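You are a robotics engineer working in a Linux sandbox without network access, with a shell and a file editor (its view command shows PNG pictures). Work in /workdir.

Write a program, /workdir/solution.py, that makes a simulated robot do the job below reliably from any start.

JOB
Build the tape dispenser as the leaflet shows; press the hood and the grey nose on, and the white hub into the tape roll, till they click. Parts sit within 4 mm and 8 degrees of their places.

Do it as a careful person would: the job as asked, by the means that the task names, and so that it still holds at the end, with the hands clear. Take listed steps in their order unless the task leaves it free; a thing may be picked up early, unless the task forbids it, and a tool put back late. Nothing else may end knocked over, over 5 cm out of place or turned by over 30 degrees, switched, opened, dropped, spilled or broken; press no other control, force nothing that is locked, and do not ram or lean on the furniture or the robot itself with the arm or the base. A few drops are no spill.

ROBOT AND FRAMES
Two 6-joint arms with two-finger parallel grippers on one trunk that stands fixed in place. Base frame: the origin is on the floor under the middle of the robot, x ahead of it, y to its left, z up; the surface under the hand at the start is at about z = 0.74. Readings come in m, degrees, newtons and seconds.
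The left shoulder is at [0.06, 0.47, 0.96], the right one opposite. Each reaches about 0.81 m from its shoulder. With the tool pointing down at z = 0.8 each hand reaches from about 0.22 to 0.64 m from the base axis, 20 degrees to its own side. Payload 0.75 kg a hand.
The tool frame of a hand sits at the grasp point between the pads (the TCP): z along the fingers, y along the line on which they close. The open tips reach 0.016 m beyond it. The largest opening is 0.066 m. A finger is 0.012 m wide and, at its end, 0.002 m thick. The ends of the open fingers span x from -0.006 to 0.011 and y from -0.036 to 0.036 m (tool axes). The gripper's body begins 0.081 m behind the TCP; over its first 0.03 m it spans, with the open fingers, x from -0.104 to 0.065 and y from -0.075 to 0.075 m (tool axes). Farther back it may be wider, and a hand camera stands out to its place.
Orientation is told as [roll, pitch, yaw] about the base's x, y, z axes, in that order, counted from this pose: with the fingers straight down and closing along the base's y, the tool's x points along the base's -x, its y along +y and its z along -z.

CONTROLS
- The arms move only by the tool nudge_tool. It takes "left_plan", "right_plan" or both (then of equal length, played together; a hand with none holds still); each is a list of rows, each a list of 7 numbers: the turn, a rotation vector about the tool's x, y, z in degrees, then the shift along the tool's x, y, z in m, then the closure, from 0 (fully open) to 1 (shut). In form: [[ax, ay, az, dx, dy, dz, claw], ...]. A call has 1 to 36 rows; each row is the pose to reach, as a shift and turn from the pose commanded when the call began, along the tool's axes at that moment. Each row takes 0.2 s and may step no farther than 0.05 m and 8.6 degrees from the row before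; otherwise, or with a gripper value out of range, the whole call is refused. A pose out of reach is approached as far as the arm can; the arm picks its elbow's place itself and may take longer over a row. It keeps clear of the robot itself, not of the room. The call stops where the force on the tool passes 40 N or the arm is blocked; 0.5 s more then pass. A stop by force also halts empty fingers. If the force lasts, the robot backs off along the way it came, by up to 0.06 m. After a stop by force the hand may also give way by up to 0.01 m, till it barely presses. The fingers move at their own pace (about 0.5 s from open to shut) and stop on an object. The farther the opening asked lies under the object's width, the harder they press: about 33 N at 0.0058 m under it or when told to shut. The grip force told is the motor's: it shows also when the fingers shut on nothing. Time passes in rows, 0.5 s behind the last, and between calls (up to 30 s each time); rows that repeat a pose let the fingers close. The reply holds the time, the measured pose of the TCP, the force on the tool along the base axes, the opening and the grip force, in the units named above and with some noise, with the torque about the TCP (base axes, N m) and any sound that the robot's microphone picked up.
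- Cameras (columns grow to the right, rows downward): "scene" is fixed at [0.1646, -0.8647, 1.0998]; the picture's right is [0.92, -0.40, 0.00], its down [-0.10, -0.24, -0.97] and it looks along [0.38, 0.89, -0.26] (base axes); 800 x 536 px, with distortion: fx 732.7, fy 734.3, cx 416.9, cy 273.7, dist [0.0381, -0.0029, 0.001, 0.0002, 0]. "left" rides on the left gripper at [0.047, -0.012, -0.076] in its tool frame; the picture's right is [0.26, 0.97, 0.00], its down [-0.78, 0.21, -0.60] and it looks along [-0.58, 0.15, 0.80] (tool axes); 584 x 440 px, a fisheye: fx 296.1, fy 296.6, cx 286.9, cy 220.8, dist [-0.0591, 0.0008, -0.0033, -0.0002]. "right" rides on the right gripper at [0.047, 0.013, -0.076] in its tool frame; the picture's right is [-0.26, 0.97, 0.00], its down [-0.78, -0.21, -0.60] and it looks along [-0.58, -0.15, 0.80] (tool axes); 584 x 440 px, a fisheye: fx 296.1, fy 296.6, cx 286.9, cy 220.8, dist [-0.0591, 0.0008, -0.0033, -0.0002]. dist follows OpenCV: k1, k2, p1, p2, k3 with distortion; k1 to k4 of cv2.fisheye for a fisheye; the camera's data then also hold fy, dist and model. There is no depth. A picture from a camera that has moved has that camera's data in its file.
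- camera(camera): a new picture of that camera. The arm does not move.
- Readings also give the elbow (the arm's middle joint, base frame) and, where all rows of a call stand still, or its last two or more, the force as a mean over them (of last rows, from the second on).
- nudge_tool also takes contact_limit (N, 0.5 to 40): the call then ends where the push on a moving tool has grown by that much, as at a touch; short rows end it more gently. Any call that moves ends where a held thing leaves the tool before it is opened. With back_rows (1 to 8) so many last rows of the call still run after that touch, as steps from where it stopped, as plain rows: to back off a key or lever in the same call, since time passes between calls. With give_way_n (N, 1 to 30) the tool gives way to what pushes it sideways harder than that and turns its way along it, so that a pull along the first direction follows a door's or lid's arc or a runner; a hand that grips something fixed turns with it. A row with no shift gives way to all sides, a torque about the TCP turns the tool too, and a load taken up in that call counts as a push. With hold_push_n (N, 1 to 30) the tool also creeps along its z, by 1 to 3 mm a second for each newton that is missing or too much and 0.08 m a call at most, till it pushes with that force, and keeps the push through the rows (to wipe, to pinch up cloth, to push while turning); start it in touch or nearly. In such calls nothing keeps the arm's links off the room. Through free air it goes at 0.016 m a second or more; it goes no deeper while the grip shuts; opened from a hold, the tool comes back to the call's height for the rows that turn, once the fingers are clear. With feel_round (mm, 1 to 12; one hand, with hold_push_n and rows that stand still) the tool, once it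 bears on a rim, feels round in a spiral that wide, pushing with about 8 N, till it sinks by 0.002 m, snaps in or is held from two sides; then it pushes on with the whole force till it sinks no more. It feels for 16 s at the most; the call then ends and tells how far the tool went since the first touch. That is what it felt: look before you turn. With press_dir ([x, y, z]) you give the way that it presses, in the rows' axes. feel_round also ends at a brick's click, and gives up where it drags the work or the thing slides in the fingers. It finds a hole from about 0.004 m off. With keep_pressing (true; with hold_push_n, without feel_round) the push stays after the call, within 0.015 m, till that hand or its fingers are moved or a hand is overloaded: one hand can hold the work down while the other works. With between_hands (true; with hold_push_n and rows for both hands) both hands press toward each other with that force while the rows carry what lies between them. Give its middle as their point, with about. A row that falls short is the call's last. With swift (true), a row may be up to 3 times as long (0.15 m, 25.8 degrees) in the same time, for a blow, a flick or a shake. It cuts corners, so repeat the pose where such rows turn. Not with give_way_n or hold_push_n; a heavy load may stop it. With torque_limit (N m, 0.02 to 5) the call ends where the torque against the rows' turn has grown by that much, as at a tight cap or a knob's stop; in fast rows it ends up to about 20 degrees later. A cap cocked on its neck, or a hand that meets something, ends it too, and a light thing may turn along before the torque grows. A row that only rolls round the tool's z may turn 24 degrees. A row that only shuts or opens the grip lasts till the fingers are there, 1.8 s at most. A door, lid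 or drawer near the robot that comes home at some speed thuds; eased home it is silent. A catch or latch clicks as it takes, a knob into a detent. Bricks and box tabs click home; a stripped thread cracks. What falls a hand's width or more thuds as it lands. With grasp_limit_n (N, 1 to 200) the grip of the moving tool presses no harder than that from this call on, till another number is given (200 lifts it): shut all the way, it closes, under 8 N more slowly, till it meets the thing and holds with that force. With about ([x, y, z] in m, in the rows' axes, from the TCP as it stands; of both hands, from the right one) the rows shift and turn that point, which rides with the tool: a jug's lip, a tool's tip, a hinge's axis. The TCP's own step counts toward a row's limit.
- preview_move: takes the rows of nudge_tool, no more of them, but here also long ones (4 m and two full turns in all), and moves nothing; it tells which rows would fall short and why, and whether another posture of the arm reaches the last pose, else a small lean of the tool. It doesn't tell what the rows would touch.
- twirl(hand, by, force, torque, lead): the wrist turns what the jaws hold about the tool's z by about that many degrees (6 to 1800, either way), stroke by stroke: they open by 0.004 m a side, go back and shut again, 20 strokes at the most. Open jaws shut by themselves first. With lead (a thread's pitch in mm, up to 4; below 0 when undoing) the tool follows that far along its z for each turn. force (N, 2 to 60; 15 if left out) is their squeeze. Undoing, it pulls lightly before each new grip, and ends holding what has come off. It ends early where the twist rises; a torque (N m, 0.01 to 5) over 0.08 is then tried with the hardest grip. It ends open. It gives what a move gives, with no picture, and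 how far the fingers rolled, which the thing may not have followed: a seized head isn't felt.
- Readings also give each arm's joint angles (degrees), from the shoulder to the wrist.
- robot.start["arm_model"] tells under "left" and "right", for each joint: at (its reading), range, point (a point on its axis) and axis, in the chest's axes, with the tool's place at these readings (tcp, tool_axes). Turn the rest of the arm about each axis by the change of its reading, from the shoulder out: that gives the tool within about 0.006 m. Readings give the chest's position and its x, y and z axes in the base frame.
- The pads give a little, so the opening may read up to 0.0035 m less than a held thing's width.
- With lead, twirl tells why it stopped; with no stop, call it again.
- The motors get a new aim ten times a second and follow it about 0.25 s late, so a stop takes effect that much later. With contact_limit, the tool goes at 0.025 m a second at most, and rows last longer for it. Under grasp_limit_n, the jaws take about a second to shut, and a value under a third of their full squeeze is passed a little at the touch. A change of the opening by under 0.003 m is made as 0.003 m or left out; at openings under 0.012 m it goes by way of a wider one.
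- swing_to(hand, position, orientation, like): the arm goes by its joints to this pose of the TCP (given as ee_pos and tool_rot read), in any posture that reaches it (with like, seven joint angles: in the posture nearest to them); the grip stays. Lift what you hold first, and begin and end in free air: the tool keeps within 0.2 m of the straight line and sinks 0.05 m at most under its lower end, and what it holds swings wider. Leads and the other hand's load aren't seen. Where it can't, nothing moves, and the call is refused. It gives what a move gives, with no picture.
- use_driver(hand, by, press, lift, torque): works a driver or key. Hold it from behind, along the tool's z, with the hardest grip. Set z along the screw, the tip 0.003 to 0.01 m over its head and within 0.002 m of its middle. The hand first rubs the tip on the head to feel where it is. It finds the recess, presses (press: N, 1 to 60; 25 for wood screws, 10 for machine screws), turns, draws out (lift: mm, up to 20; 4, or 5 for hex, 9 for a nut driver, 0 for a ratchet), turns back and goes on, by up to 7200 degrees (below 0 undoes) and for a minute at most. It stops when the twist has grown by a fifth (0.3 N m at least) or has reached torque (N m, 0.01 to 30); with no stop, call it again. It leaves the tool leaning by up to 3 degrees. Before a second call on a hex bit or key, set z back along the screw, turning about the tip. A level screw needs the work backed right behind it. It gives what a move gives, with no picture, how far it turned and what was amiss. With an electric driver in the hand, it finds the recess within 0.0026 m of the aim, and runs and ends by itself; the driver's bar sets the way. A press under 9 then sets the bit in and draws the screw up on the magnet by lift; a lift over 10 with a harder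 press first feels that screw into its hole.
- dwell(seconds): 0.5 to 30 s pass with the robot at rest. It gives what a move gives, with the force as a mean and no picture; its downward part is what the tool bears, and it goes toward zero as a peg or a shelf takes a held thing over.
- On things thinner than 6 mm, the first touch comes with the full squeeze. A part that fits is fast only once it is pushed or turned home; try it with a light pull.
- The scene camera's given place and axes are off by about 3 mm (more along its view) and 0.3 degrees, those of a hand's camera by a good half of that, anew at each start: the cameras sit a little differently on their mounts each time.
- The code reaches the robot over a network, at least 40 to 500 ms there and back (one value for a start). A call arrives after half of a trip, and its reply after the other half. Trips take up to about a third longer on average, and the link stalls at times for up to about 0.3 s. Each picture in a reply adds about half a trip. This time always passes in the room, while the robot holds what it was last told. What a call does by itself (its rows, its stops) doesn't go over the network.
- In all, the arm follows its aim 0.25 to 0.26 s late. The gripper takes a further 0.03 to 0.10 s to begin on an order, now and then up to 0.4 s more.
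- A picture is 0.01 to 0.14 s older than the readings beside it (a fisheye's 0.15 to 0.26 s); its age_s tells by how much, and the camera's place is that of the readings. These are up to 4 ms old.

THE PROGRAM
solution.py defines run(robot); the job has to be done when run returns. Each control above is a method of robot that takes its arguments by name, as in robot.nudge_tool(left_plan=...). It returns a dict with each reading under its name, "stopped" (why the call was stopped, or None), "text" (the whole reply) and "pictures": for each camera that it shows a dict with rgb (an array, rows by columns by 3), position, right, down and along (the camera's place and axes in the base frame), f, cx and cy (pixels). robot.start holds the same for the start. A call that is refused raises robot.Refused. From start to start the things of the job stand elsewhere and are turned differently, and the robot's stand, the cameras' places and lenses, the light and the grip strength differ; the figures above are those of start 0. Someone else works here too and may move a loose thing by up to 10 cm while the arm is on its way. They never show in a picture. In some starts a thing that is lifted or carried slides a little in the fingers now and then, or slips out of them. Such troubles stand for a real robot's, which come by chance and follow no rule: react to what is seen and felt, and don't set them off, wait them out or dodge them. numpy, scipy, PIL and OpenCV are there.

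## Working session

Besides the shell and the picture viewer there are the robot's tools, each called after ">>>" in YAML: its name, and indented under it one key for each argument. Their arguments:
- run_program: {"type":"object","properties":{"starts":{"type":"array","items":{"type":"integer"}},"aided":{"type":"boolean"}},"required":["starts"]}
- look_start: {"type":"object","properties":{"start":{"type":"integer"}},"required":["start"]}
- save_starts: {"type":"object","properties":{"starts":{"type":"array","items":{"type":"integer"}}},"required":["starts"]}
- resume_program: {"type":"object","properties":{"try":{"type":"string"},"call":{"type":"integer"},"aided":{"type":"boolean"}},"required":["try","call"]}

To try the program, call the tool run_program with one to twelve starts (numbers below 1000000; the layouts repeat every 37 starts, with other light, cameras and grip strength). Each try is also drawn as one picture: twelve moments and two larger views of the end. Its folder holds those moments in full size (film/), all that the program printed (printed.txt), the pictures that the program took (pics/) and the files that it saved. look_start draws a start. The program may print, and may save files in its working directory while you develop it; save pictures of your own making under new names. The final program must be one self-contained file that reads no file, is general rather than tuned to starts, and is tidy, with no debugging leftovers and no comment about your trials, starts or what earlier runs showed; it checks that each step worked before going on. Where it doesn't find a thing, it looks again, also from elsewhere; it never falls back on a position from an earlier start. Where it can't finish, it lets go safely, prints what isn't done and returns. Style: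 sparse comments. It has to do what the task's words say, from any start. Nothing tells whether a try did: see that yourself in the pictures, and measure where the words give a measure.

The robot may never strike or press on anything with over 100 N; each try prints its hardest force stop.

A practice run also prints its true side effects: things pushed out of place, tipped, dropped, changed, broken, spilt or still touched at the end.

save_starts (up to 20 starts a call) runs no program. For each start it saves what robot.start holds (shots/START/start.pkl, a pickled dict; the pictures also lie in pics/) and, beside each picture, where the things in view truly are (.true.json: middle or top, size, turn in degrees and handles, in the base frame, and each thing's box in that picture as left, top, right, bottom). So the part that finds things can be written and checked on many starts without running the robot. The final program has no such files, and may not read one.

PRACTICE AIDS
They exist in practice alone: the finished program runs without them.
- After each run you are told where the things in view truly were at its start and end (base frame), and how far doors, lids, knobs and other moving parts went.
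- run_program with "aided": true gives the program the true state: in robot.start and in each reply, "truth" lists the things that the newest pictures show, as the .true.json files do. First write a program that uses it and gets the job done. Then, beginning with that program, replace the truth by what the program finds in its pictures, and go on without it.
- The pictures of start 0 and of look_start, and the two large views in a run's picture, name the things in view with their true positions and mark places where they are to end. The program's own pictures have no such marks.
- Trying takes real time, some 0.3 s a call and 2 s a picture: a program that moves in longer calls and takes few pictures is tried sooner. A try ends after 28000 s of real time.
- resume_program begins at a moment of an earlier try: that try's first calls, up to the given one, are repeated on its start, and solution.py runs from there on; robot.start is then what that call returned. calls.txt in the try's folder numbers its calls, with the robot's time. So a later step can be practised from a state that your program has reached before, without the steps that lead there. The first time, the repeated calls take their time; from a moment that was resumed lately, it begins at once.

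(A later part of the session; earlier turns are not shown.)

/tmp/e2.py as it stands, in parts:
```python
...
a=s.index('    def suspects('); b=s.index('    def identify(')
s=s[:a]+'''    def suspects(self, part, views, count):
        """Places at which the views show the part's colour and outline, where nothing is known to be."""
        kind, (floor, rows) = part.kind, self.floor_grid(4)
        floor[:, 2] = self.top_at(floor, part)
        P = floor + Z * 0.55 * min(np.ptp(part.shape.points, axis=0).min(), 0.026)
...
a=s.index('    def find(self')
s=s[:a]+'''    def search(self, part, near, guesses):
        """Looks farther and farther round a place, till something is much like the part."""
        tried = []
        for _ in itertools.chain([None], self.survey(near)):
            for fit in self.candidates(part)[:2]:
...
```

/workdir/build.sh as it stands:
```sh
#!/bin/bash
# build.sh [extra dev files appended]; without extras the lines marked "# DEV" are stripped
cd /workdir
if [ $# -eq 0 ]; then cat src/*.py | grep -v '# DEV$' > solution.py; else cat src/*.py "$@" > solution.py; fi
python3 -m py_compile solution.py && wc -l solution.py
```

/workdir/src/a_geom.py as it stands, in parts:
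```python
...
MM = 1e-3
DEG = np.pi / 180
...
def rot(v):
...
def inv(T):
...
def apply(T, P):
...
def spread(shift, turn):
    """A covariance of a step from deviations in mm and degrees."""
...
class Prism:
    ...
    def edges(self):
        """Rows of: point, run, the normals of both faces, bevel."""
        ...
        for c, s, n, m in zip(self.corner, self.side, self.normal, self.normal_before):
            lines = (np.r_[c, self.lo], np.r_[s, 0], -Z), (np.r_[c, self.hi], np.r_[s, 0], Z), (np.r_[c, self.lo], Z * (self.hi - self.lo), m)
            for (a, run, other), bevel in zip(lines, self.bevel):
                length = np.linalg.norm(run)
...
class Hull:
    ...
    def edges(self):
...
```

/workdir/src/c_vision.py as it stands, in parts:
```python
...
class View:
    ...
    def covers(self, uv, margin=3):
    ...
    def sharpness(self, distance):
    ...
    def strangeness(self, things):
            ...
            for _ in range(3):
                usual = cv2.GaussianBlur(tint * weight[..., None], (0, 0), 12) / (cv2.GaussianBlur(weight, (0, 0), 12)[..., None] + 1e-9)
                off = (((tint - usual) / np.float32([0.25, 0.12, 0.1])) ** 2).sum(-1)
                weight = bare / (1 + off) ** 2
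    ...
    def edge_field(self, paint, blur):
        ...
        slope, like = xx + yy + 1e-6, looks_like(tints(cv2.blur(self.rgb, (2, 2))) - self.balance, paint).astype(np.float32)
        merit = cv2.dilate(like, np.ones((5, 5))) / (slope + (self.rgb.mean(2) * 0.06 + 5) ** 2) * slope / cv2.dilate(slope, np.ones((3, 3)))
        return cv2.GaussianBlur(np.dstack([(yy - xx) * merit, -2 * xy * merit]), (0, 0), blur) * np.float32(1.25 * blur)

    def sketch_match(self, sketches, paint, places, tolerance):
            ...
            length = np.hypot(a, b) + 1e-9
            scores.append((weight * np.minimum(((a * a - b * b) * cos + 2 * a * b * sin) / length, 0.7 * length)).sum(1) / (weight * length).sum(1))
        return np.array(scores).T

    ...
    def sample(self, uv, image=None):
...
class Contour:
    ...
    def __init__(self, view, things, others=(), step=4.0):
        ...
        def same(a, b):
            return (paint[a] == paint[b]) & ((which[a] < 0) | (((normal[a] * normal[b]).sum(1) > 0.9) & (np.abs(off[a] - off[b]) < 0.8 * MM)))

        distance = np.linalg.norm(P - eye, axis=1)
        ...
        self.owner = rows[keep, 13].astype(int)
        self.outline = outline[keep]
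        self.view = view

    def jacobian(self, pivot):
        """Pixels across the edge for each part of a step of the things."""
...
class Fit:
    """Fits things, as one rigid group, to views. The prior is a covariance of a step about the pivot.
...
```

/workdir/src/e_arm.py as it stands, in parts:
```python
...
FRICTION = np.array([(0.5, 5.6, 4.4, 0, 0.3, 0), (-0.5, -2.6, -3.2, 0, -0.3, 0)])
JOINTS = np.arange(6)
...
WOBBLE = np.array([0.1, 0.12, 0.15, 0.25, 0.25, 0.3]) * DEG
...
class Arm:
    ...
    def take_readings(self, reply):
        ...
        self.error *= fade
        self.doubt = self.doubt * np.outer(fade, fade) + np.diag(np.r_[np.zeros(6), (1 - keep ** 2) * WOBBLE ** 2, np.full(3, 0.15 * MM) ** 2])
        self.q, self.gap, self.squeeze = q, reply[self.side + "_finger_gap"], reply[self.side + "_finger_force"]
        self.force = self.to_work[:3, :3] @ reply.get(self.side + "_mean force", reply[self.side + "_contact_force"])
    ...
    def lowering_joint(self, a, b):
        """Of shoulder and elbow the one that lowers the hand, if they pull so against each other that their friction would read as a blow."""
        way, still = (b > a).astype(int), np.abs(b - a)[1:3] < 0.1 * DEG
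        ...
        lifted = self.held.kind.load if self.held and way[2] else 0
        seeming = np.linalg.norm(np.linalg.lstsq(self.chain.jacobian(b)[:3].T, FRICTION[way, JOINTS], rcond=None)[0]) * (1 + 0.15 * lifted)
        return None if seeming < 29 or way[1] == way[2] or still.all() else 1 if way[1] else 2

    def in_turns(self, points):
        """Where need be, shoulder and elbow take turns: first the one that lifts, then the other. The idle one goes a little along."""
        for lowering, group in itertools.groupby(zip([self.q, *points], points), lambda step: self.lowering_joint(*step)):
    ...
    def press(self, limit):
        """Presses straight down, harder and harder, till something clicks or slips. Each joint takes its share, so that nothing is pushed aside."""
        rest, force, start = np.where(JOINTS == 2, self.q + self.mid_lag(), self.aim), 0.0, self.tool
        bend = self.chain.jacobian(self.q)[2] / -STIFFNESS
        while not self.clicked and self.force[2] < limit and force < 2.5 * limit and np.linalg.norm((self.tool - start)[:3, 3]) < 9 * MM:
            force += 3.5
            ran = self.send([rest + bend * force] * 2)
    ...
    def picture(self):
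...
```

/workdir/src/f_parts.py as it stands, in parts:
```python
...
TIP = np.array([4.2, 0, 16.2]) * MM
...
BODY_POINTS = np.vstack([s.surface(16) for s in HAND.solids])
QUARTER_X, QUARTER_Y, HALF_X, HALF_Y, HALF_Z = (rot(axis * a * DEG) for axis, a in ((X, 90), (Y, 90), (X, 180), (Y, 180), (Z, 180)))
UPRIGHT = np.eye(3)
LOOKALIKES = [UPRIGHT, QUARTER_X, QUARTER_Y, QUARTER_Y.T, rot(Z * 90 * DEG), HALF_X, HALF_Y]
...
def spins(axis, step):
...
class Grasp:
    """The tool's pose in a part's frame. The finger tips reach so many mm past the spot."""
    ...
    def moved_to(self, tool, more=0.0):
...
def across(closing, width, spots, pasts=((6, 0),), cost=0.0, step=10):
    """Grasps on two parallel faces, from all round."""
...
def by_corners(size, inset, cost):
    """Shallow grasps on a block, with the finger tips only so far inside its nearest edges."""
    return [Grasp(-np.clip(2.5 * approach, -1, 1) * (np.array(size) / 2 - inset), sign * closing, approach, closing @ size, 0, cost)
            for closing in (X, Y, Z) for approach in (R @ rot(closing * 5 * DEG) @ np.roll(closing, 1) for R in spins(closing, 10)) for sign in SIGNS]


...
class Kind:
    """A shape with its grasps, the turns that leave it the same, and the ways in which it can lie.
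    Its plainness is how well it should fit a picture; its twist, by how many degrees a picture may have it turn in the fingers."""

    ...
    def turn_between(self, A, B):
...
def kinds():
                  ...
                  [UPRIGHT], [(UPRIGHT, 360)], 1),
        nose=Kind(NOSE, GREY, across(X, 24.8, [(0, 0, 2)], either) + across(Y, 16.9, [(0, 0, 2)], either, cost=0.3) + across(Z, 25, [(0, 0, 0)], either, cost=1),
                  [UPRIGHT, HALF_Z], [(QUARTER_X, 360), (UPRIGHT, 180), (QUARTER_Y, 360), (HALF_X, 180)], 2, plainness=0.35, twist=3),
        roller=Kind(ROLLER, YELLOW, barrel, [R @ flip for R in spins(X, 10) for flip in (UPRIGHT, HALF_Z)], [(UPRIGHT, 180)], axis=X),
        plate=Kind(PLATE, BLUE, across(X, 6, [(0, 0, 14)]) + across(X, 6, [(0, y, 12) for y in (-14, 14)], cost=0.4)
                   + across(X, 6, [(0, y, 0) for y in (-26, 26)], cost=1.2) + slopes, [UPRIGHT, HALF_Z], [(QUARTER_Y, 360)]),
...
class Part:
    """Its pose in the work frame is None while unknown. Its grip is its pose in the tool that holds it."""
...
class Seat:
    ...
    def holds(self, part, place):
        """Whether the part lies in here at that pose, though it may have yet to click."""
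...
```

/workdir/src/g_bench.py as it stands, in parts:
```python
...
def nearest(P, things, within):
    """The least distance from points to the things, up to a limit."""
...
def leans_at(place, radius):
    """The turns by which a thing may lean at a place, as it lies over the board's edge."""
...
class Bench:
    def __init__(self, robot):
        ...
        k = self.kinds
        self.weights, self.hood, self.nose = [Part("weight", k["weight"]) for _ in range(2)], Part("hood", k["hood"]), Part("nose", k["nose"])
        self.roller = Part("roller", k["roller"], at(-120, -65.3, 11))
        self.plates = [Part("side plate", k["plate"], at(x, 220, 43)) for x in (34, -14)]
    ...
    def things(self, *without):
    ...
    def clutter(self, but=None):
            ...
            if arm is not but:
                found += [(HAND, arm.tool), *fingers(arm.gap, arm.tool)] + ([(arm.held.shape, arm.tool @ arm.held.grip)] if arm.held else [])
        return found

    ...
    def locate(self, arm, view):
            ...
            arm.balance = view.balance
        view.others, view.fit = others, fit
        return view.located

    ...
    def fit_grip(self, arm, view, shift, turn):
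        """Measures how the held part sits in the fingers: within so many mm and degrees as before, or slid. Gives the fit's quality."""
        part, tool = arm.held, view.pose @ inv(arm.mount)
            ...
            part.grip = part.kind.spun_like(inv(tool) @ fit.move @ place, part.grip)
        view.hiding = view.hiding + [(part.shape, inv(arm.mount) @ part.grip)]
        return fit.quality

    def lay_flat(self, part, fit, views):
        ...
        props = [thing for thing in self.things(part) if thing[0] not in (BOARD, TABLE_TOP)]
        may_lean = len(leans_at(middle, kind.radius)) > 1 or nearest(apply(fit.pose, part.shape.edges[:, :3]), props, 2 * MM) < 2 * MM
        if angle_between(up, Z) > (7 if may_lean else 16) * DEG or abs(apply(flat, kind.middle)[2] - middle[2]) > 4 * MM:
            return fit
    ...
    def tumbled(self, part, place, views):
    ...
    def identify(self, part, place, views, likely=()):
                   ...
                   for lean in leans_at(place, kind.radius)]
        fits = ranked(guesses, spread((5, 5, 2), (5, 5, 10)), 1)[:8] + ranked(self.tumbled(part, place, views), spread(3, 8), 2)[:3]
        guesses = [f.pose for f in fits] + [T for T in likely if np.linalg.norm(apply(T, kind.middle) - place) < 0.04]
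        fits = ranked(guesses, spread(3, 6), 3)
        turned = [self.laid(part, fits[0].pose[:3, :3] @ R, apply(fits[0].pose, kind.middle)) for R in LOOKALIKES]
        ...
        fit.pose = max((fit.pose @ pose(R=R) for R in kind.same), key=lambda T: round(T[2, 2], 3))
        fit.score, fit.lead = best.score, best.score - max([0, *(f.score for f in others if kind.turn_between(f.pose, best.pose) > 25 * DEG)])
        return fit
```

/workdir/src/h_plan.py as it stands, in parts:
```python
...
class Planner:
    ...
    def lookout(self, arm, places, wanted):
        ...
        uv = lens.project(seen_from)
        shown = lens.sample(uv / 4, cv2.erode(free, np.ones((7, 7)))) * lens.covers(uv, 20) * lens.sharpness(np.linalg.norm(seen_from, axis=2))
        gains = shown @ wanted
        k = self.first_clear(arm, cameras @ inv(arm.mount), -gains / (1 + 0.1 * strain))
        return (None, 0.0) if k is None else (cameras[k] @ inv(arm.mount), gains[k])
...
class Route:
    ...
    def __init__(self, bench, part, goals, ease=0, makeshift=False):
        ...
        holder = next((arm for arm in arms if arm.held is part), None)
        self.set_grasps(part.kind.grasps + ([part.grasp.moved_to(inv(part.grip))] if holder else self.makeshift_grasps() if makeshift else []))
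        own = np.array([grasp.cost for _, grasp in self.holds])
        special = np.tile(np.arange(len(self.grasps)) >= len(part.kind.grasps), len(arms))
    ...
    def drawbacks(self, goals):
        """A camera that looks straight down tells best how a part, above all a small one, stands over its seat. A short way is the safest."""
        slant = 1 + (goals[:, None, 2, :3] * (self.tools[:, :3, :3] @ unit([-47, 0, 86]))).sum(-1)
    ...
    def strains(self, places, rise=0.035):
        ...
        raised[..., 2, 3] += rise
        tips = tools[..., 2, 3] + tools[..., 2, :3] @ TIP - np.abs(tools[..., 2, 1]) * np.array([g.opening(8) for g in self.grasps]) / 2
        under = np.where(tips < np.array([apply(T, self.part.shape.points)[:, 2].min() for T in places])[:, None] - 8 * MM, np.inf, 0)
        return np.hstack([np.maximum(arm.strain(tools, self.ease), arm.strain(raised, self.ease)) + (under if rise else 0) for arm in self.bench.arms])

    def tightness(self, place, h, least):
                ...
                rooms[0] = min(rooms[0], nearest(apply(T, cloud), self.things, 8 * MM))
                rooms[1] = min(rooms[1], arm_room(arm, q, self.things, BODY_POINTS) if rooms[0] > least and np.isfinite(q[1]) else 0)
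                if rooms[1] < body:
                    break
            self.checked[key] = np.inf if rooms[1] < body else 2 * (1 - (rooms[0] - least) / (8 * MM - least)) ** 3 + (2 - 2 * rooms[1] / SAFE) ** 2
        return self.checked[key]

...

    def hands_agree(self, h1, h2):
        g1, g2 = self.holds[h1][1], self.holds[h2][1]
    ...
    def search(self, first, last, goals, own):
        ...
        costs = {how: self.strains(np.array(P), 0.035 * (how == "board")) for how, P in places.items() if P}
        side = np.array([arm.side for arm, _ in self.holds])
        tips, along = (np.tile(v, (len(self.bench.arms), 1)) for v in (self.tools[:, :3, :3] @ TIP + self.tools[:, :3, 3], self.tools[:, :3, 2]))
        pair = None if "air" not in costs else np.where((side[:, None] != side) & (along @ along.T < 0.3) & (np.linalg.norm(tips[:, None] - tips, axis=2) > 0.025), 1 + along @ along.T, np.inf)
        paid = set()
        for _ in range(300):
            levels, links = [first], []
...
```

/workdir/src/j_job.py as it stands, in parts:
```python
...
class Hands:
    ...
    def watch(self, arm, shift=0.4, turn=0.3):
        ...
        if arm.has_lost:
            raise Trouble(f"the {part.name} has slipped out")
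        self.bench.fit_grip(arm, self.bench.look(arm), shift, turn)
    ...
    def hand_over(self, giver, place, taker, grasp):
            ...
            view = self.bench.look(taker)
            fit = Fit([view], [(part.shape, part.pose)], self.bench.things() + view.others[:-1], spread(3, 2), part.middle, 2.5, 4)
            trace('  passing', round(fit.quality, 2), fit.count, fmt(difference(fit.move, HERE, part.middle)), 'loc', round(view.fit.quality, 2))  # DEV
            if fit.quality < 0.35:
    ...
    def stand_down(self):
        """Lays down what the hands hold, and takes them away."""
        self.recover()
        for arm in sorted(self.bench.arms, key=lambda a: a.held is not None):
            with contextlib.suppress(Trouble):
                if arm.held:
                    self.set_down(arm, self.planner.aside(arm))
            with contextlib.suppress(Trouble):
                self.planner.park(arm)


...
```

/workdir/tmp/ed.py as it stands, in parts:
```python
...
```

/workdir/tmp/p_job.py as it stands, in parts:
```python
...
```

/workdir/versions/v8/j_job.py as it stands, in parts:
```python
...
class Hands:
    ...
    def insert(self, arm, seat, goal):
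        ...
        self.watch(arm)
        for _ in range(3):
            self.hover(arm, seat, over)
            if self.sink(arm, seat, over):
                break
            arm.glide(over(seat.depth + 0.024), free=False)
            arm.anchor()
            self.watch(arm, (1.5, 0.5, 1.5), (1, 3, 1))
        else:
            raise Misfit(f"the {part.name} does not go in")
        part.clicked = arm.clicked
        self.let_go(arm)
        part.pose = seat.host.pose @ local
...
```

```bash
cd /workdir/tmp && cat > e_tidy.py <<'E'
from ed import sub
sub('a_geom.py','''            lines = (np.r_[c, self.lo], np.r_[s, 0], -Z), (np.r_[c, self.hi], np.r_[s, 0], Z), (np.r_[c, self.lo], Z * (self.hi - self.lo), m)
''','''            foot, head = np.r_[c, self.lo], np.r_[c, self.hi]
            lines = (foot, np.r_[s, 0], -Z), (head, np.r_[s, 0], Z), (foot, Z * (self.hi - self.lo), m)
''')
sub('c_vision.py','''                usual = cv2.GaussianBlur(tint * weight[..., None], (0, 0), 12) / (cv2.GaussianBlur(weight, (0, 0), 12)[..., None] + 1e-9)
''','''                total = cv2.GaussianBlur(weight, (0, 0), 12)[..., None] + 1e-9
                usual = cv2.GaussianBlur(tint * weight[..., None], (0, 0), 12) / total
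''')
sub('c_vision.py','''        merit = cv2.dilate(like, np.ones((5, 5))) / (slope + (self.rgb.mean(2) * 0.06 + 5) ** 2) * slope / cv2.dilate(slope, np.ones((3, 3)))
''','''        grain = (self.rgb.mean(2) * 0.06 + 5) ** 2
        merit = cv2.dilate(like, np.ones((5, 5))) / (slope + grain) * slope / cv2.dilate(slope, np.ones((3, 3)))
''')
sub('c_vision.py','''            scores.append((weight * np.minimum(((a * a - b * b) * cos + 2 * a * b * sin) / length, 0.7 * length)).sum(1) / (weight * length).sum(1))
''','''            agreement = np.minimum(((a * a - b * b) * cos + 2 * a * b * sin) / length, 0.7 * length)
            scores.append((weight * agreement).sum(1) / (weight * length).sum(1))
''')
sub('c_vision.py','''            return (paint[a] == paint[b]) & ((which[a] < 0) | (((normal[a] * normal[b]).sum(1) > 0.9) & (np.abs(off[a] - off[b]) < 0.8 * MM)))
''','''            flush = ((normal[a] * normal[b]).sum(1) > 0.9) & (np.abs(off[a] - off[b]) < 0.8 * MM)
            return (paint[a] == paint[b]) & ((which[a] < 0) | flush)
''')
sub('c_vision.py','''        self.outline = outline[keep]
''','')
sub('e_arm.py','''        self.doubt = self.doubt * np.outer(fade, fade) + np.diag(np.r_[np.zeros(6), (1 - keep ** 2) * WOBBLE ** 2, np.full(3, 0.15 * MM) ** 2])
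''','''        fresh = np.r_[np.zeros(6), (1 - keep ** 2) * WOBBLE ** 2, np.full(3, 0.15 * MM) ** 2]
        self.doubt = self.doubt * np.outer(fade, fade) + np.diag(fresh)
''')
sub('e_arm.py','''"""Of shoulder and elbow the one that lowers the hand, if they pull so against each other that their friction would read as a blow."""''',
 '''"""Of shoulder and elbow the one that lowers the hand, if they so oppose each other that friction would read as a blow."""''')
sub('e_arm.py','''        seeming = np.linalg.norm(np.linalg.lstsq(self.chain.jacobian(b)[:3].T, FRICTION[way, JOINTS], rcond=None)[0]) * (1 + 0.15 * lifted)
''','''        drag = np.linalg.lstsq(self.chain.jacobian(b)[:3].T, FRICTION[way, JOINTS], rcond=None)[0]
        seeming = np.linalg.norm(drag) * (1 + 0.15 * lifted)
''')
sub('e_arm.py','''"""Where need be, shoulder and elbow take turns: first the one that lifts, then the other. The idle one goes a little along."""''',
 '''"""Where need be, shoulder and elbow take turns, the one that lifts first. The idle one goes a little along."""''')
sub('e_arm.py','''"""Presses straight down, harder and harder, till something clicks or slips. Each joint takes its share, so that nothing is pushed aside."""''',
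 '''"""Presses harder and harder, till something clicks or slips. Each joint takes its share, so the push is straight down."""''')
sub('e_arm.py','''        while not self.clicked and self.force[2] < limit and force < 2.5 * limit and np.linalg.norm((self.tool - start)[:3, 3]) < 9 * MM:
''','''        while (not self.clicked and self.force[2] < limit and force < 2.5 * limit
               and np.linalg.norm((self.tool - start)[:3, 3]) < 9 * MM):
''')
sub('f_parts.py','''QUARTER_X, QUARTER_Y, HALF_X, HALF_Y, HALF_Z = (rot(axis * a * DEG) for axis, a in ((X, 90), (Y, 90), (X, 180), (Y, 180), (Z, 180)))
''','''QUARTER_X, QUARTER_Y = (rot(axis * 90 * DEG) for axis in (X, Y))
HALF_X, HALF_Y, HALF_Z = (rot(axis * 180 * DEG) for axis in (X, Y, Z))
''')
sub('f_parts.py','''    return [Grasp(-np.clip(2.5 * approach, -1, 1) * (np.array(size) / 2 - inset), sign * closing, approach, closing @ size, 0, cost)
            for closing in (X, Y, Z) for approach in (R @ rot(closing * 5 * DEG) @ np.roll(closing, 1) for R in spins(closing, 10)) for sign in SIGNS]
''','''    core = np.array(size) / 2 - inset
    ways = [(closing, R @ rot(closing * 5 * DEG) @ np.roll(closing, 1)) for closing in (X, Y, Z) for R in spins(closing, 10)]
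    return [Grasp(-np.clip(2.5 * approach, -1, 1) * core, sign * closing, approach, closing @ size, 0, cost)
            for closing, approach in ways for sign in SIGNS]
''')
sub('f_parts.py','''Its plainness is how well it should fit a picture; its twist, by how many degrees a picture may have it turn in the fingers."""''',
 '''Plainness: how well it should fit a picture. Twist: by how many degrees a picture may have it turn in the fingers."""''')
sub('f_parts.py','''        nose=Kind(NOSE, GREY, across(X, 24.8, [(0, 0, 2)], either) + across(Y, 16.9, [(0, 0, 2)], either, cost=0.3) + across(Z, 25, [(0, 0, 0)], either, cost=1),
                  [UPRIGHT, HALF_Z], [(QUARTER_X, 360), (UPRIGHT, 180), (QUARTER_Y, 360), (HALF_X, 180)], 2, plainness=0.35, twist=3),
''','''        nose=Kind(NOSE, GREY, across(X, 24.8, [(0, 0, 2)], either) + across(Y, 16.9, [(0, 0, 2)], either, cost=0.3)
                  + across(Z, 25, [(0, 0, 0)], either, cost=1), [UPRIGHT, HALF_Z],
                  [(QUARTER_X, 360), (UPRIGHT, 180), (QUARTER_Y, 360), (HALF_X, 180)], 2, plainness=0.35, twist=3),
''')
sub('g_bench.py','''        self.weights, self.hood, self.nose = [Part("weight", k["weight"]) for _ in range(2)], Part("hood", k["hood"]), Part("nose", k["nose"])
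''','''        self.weights = [Part("weight", k["weight"]) for _ in range(2)]
        self.hood, self.nose = Part("hood", k["hood"]), Part("nose", k["nose"])
''')
sub('g_bench.py','''                found += [(HAND, arm.tool), *fingers(arm.gap, arm.tool)] + ([(arm.held.shape, arm.tool @ arm.held.grip)] if arm.held else [])
''','''                load = [(arm.held.shape, arm.tool @ arm.held.grip)] if arm.held else []
                found += [(HAND, arm.tool), *fingers(arm.gap, arm.tool), *load]
''')
sub('g_bench.py','''        view.others, view.fit = others, fit
''','''        view.others = others
        view.fit = fit  # DEV
''')
sub('g_bench.py','''"""Measures how the held part sits in the fingers: within so many mm and degrees as before, or slid. Gives the fit's quality."""''',
 '''"""Measures how the held part sits in the fingers: within so many mm and degrees as before, or slid."""''')
sub('g_bench.py','''        view.hiding = view.hiding + [(part.shape, inv(arm.mount) @ part.grip)]
        return fit.quality
''','''        view.hiding = view.hiding + [(part.shape, inv(arm.mount) @ part.grip)]
''')
sub('g_bench.py','''        may_lean = len(leans_at(middle, kind.radius)) > 1 or nearest(apply(fit.pose, part.shape.edges[:, :3]), props, 2 * MM) < 2 * MM
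''','''        propped = nearest(apply(fit.pose, part.shape.edges[:, :3]), props, 2 * MM) < 2 * MM
        may_lean = propped or len(leans_at(middle, kind.radius)) > 1
''')
sub('g_bench.py','''        fits = ranked(guesses, spread((5, 5, 2), (5, 5, 10)), 1)[:8] + ranked(self.tumbled(part, place, views), spread(3, 8), 2)[:3]
''','''        fits = ranked(guesses, spread((5, 5, 2), (5, 5, 10)), 1)[:8]
        fits += ranked(self.tumbled(part, place, views), spread(3, 8), 2)[:3]
''')
sub('g_bench.py','''        fit.score, fit.lead = best.score, best.score - max([0, *(f.score for f in others if kind.turn_between(f.pose, best.pose) > 25 * DEG)])
''','''        rivals = [f.score for f in others if kind.turn_between(f.pose, best.pose) > 25 * DEG]
        fit.score, fit.lead = best.score, best.score - max([0, *rivals])
''')
sub('h_plan.py','''        shown = lens.sample(uv / 4, cv2.erode(free, np.ones((7, 7)))) * lens.covers(uv, 20) * lens.sharpness(np.linalg.norm(seen_from, axis=2))
        gains = shown @ wanted
''','''        shown = lens.sample(uv / 4, cv2.erode(free, np.ones((7, 7)))) * lens.covers(uv, 20)
        gains = (shown * lens.sharpness(np.linalg.norm(seen_from, axis=2))) @ wanted
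''')
sub('h_plan.py','''        self.set_grasps(part.kind.grasps + ([part.grasp.moved_to(inv(part.grip))] if holder else self.makeshift_grasps() if makeshift else []))
''','''        further = [part.grasp.moved_to(inv(part.grip))] if holder else self.makeshift_grasps() if makeshift else []
        self.set_grasps(part.kind.grasps + further)
''')
sub('h_plan.py','''"""A camera that looks straight down tells best how a part, above all a small one, stands over its seat. A short way is the safest."""''',
 '''"""A camera that looks straight down tells best how a small part stands over its seat. A short way is the safest."""''')
sub('h_plan.py','''        tips = tools[..., 2, 3] + tools[..., 2, :3] @ TIP - np.abs(tools[..., 2, 1]) * np.array([g.opening(8) for g in self.grasps]) / 2
        under = np.where(tips < np.array([apply(T, self.part.shape.points)[:, 2].min() for T in places])[:, None] - 8 * MM, np.inf, 0)
''','''        openings = np.array([g.opening(8) for g in self.grasps])
        tips = tools[..., 2, 3] + tools[..., 2, :3] @ TIP - np.abs(tools[..., 2, 1]) * openings / 2
        bottoms = np.array([apply(T, self.part.shape.points)[:, 2].min() for T in places])
        under = np.where(tips < bottoms[:, None] - 8 * MM, np.inf, 0)
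''')
sub('h_plan.py','''                rooms[1] = min(rooms[1], arm_room(arm, q, self.things, BODY_POINTS) if rooms[0] > least and np.isfinite(q[1]) else 0)
''','''                possible = rooms[0] > least and np.isfinite(q[1])
                rooms[1] = min(rooms[1], arm_room(arm, q, self.things, BODY_POINTS) if possible else 0)
''')
sub('h_plan.py','''            self.checked[key] = np.inf if rooms[1] < body else 2 * (1 - (rooms[0] - least) / (8 * MM - least)) ** 3 + (2 - 2 * rooms[1] / SAFE) ** 2
''','''            cost = 2 * (1 - (rooms[0] - least) / (8 * MM - least)) ** 3 + (2 - 2 * rooms[1] / SAFE) ** 2
            self.checked[key] = np.inf if rooms[1] < body else cost
''')
sub('h_plan.py','''        side = np.array([arm.side for arm, _ in self.holds])
        tips, along = (np.tile(v, (len(self.bench.arms), 1)) for v in (self.tools[:, :3, :3] @ TIP + self.tools[:, :3, 3], self.tools[:, :3, 2]))
        pair = None if "air" not in costs else np.where((side[:, None] != side) & (along @ along.T < 0.3) & (np.linalg.norm(tips[:, None] - tips, axis=2) > 0.025), 1 + along @ along.T, np.inf)
        paid = set()
''','''        pair, paid = self.pairings() if "air" in costs else None, set()
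''')
sub('h_plan.py','''    def hands_agree(self, h1, h2):''','''    def pairings(self):
        """The cost of handing over between each two holds."""
        side, tools = np.array([arm.side for arm, _ in self.holds]), np.tile(self.tools, (len(self.bench.arms), 1, 1))
        tips, alike = tools[:, :3, :3] @ TIP + tools[:, :3, 3], tools[:, :3, 2] @ tools[:, :3, 2].T
        apart = np.linalg.norm(tips[:, None] - tips, axis=2) > 0.025
        return np.where((side[:, None] != side) & (alike < 0.3) & apart, 1 + alike, np.inf)

    def hands_agree(self, h1, h2):''')
sub('j_job.py','''            fit = Fit([view], [(part.shape, part.pose)], self.bench.things() + view.others[:-1], spread(3, 2), part.middle, 2.5, 4)
''','''            others = self.bench.things() + view.others[:-1]
            fit = Fit([view], [(part.shape, part.pose)], others, spread(3, 2), part.middle, 2.5, 4)
''')
sub('j_job.py','has slipped out','is slipping')
E
grep -n "fit_grip" ../src/*.py | cut -c1-120; python3 e_tidy.py && python3 wrap.py write | grep -c MANUAL; awk 'length>130 && !/# DEV$/{print FILENAME":"FNR": "length}' ../src/*.py; cat tplan.py | head -40
```

```text
../src/g_bench.py:182:    def fit_grip(self, arm, view, shift, turn):
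../src/j_job.py:68:        self.bench.fit_grip(arm, self.bench.look(arm), shift, turn)
0
from dev import *
from lib0 import things
P=pickle.load(open('startposes.pkl','rb')); rng=np.random.default_rng(0)
def setup(i):
    s=pickle.load(open(f'../shots/{i}/start.pkl','rb')); T=things(i); W=pose(np.r_[[t for t in T if t['name']=='dispenser base'][0]['centre'][:2],0.749])
    rb=types.SimpleNamespace(start=s); b=Bench(rb); b.arms=[Arm(rb,side,W) for side in PARKED]; V=[]
    for a in b.arms: a.q=a.chain.solve(PARKED[a.side])
    for c in('scene','left','right'):
        v=View(s['pictures'][c]); v.pose=P[i,c][0]; v.set_balance(b.things()); V.append(v)
    b.furniture=[(PLATFORM,inv(W)),(NEIGHBOURS,HERE)]
    b.find_leaflet(V)
    ws=list(b.weights)
    for t in T:
        p=ws.pop() if 'iron' in t['name'] else b.hood if 'hood' in t['name'] else b.nose if 'nose' in t['name'] else None
        if p is None: continue
        c=np.array(t['centre'])-W[:3,3]; R=about_z((t['yaw']+90)*DEG); tilt=t['tilt']
        if tilt>=80: R=R@QUARTER_X; tilt-=90
        out=-Y if c[1]<-0.305 and abs(c[0]+0.04)<0.125 else X*np.sign(c[0]); R=rot(np.cross(Z,out)*tilt*DEG)@R
        p.pose=pose(c-R@p.kind.middle,R)
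    return b,W
def desc(r,part):
    out=[]; place=part.pose
    for arm,g,how,T in r.legs:
        a,c=place@g.tool,T@g.tool; place=T
        out.append(f"{arm.side[0].upper()}{g.width*1e3:.0f}{'' if g.turn is None else 's%.0f'%np.degrees(np.linalg.norm(g.turn))}:{np.degrees(np.arccos(-a[2,2])):.0f}>{np.degrees(np.arccos(-c[2,2])):.0f}{how[0]}")
    return f'{r.cost:.1f} '+','.join(out)
if __name__=='__main__':
  done=set()
  for i in map(int,sys.argv[2:]):
    b,W=setup(i); pl=Planner(b); t0=time.time(); line=f'{i} {W[:2,3]}'
    def do(p,seats):
        global line
        G=[S@pose(R=R) for S in seats for R in p.kind.same]; r=Route(b,p,G); r=r if r.legs else Route(b,p,G,1); r=r if r.legs or p not in b.weights else Route(b,p,G,0,True); line+=f' | {p.name[:2]} '+'E'*r.ease+desc(r,p); p.pose=r.legs[-1][3] if r.legs else seats[0]
    pockets=[at(0,-38,24),at(0,-70,24)]
    if sys.argv[1] in 'aw':
        for w in sorted(b.weights,key=lambda w:-min(np.linalg.norm(w.middle-apply(a.to_work,a.chain.shoulder)) for a in b.arms)):
            do(w,pockets); pockets=[S for S in pockets if abs(S[1,3]-w.pose[1,3])>0.01]
        if sys.argv[1]=='a': do(b.hood,[at(0,-54,22)]); do(b.nose,[at(0,-72,60.5)])
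    else:
        b.weights[0].pose,b.weights[1].pose=pockets; b.hood.pose=at(0,-54,22); b.nose.pose=at(0,-72,60.5)
```

```bash
cd /workdir/tmp && cat dev.py | head -20; python3 tplan.py a 3 12 20 2>&1 | cut -c1-200; python3 tplan.py b 3 12 20 2>&1 | cut -c1-250; mv ../src ../src_new && cp -r ../versions/v9 ../src && echo OLD && python3 tplan.py a 3 12 20 2>&1 | cut -c1-200; python3 tplan.py b 3 12 20 2>&1 | cut -c1-250; rm -r ../src && mv ../src_new ../src; grep -c pairings ../src/h_plan.py
```

```text
import sys,json,glob,pickle,os,types,time
os.environ["OMP_NUM_THREADS"]=os.environ["OPENBLAS_NUM_THREADS"]="1"
import numpy as np,cv2; cv2.setNumThreads(1)
sys.path.insert(0,'/workdir/tmp')
from mont import mont
for f in sorted(glob.glob('/workdir/src/*.py')):
    exec(compile(open(f).read(),f,'exec'),globals())
MOVES=[]
def trace(*a): print(*a)
np.set_printoptions(precision=2,suppress=True,linewidth=170)
def loadpic(f):
    c=json.load(open(f[:-4]+'.json')); c['rgb']=cv2.imread(f)[...,::-1]; return c
def show(view,things,others=(),scale=2,step=3,crop=None,gamma=0.8,sup=True):
    im=(255*(view.rgb[...,::-1]/255.)**gamma).astype(np.uint8)
    im=cv2.resize(im,None,fx=scale,fy=scale,interpolation=cv2.INTER_CUBIC)
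    c=Contour(view,things,others,step)
    if c.count:
        off,mer=c.find(3); s=(mer*np.exp(-0.5*off**2/(c.noise[:,None]**2+0.09))).max(1)
        for p,k in zip(c.uv,s):
            q=((p+0.5)*scale-0.5)*16
3 [0.5  0.03] | we 2.7 R40:30>30s | we 4.2 R40:40>50s | ho 1.9 R48:40>40s | no 8.0 L25:0>0b,R25:40>50s 5s
12 [0.45 0.03] | we 5.1 R40:45>45s | we 1.7 R40:20>20s | ho 2.4 R48:10>10s | no 8.0 L25:0>0b,R25:40>50s 9s
20 [ 0.55 -0.07] | we 2.4 R24:30>30s | we 4.5 R24:20>20b,R40:30>30s | ho 2.4 R48:20>20s | no 4.5 R25:40>50s 4s
3 [0.5  0.03] | ro 3.5 L14:20>28s | si 0.8 L6:30>30s | si 0.5 L6:20>20s | hu 0.4 L6:0>0s | wh 7.1 L6:0>45a,R17:45>60s 8s
12 [0.45 0.03] | ro 2.9 L14:10>22s | si 0.4 L6:20>20s | si 0.4 L6:10>10s | hu 0.4 L6:0>0s | wh 6.4 L6:0>45a,R17:45>50s 9s
20 [ 0.55 -0.07] | ro 3.0 R14:20>20s | si 10.0 L6:40>37a,R6:53>50s | si 2.8 L6:50>50s | hu 1.3 L6:12>12s | wh 6.8 L6:0>45a,R17:45>50s 7s
OLD
3 [0.5  0.03] | we 2.7 R40:30>30s | we 4.2 R40:40>50s | ho 1.9 R48:40>40s | no 8.0 L25:0>0b,R25:40>50s 5s
12 [0.45 0.03] | we 5.1 R40:45>45s | we 1.7 R40:20>20s | ho 2.4 R48:10>10s | no 8.0 L25:0>0b,R25:40>50s 9s
20 [ 0.55 -0.07] | we 2.4 R24:30>30s | we 4.5 R24:20>20b,R40:30>30s | ho 2.4 R48:20>20s | no 4.5 R25:40>50s 4s
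3 [0.5  0.03] | ro 3.5 L14:20>28s | si 0.8 L6:30>30s | si 0.5 L6:20>20s | hu 0.4 L6:0>0s | wh 7.1 L6:0>45a,R17:45>60s 8s
12 [0.45 0.03] | ro 2.9 L14:10>22s | si 0.4 L6:20>20s | si 0.4 L6:10>10s | hu 0.4 L6:0>0s | wh 6.4 L6:0>45a,R17:45>50s 9s
20 [ 0.55 -0.07] | ro 3.0 R14:20>20s | si 10.0 L6:40>37a,R6:53>50s | si 2.8 L6:50>50s | hu 1.3 L6:12>12s | wh 6.8 L6:0>45a,R17:45>50s 7s
2
```

```bash
cd /workdir/tmp && python3 - <<'E'
from ed import sub
sub('j_job.py','''        self.recover()
        for arm in sorted(self.bench.arms, key=lambda a: a.held is not None):
            with contextlib.suppress(Trouble):
                if arm.held:
                    self.set_down(arm, self.planner.aside(arm))
            with contextlib.suppress(Trouble):
                self.planner.park(arm)
''','''        for _ in range(3):
            self.recover()
            for arm in sorted(self.bench.arms, key=lambda a: a.held is not None):
                with contextlib.suppress(Trouble):
                    if arm.held:
                        self.set_down(arm, self.planner.aside(arm))
                with contextlib.suppress(Trouble):
                    self.planner.park(arm)
            if not any(arm.held for arm in self.bench.arms):
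                return
''')
E
cd /workdir && ./build.sh tmp/rec.py tmp/p_job.py && cat tmp/res.sh
```

```text
2387 solution.py
#!/bin/bash
# res.sh RUN N [extra dev files]: solution.py that replays RUN's log for N calls and then goes on live
cd /workdir; run=$1; n=$2; shift; shift
cat > tmp/p_res.py <<EOT
import glob
class Hybrid:
    def __init__(self,robot):
        self.robot,self.Refused,self.n=robot,robot.Refused,0; d='/workdir/runs/$run'; D=pickle.load(open(d+'/log.pkl','rb')); self.start,self.log=D['start'],D['log']
        self.files={c:sorted(glob.glob(f'{d}/pics/*_{c}.png'),key=lambda f:int(f.split('/')[-1].split('_')[0])) for c in('scene','left','right')}; self.fill(self.start)
    def fill(self,r):
        for c,p in r.get('pictures',{}).items(): p['rgb']=cv2.imread(self.files[c].pop(0))[...,::-1]
    def __getattr__(self,name):
        def call(**kw):
            if self.n>=$n:
                if self.n==$n: self.n+=1; trace('LIVE'); globals().get('PLAN',{}).clear()
                return getattr(self.robot,name)(**kw)
            nm,k,r=self.log[self.n]; self.n+=1
            if nm!=name: print('DIVERGED',self.n,nm,name); raise SystemExit
            self.fill(r); return r
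        return call
def run(robot): dev_run(Hybrid(robot),plain_run)
EOT
./build.sh tmp/rec.py tmp/p_job.py "$@" tmp/p_res.py
```

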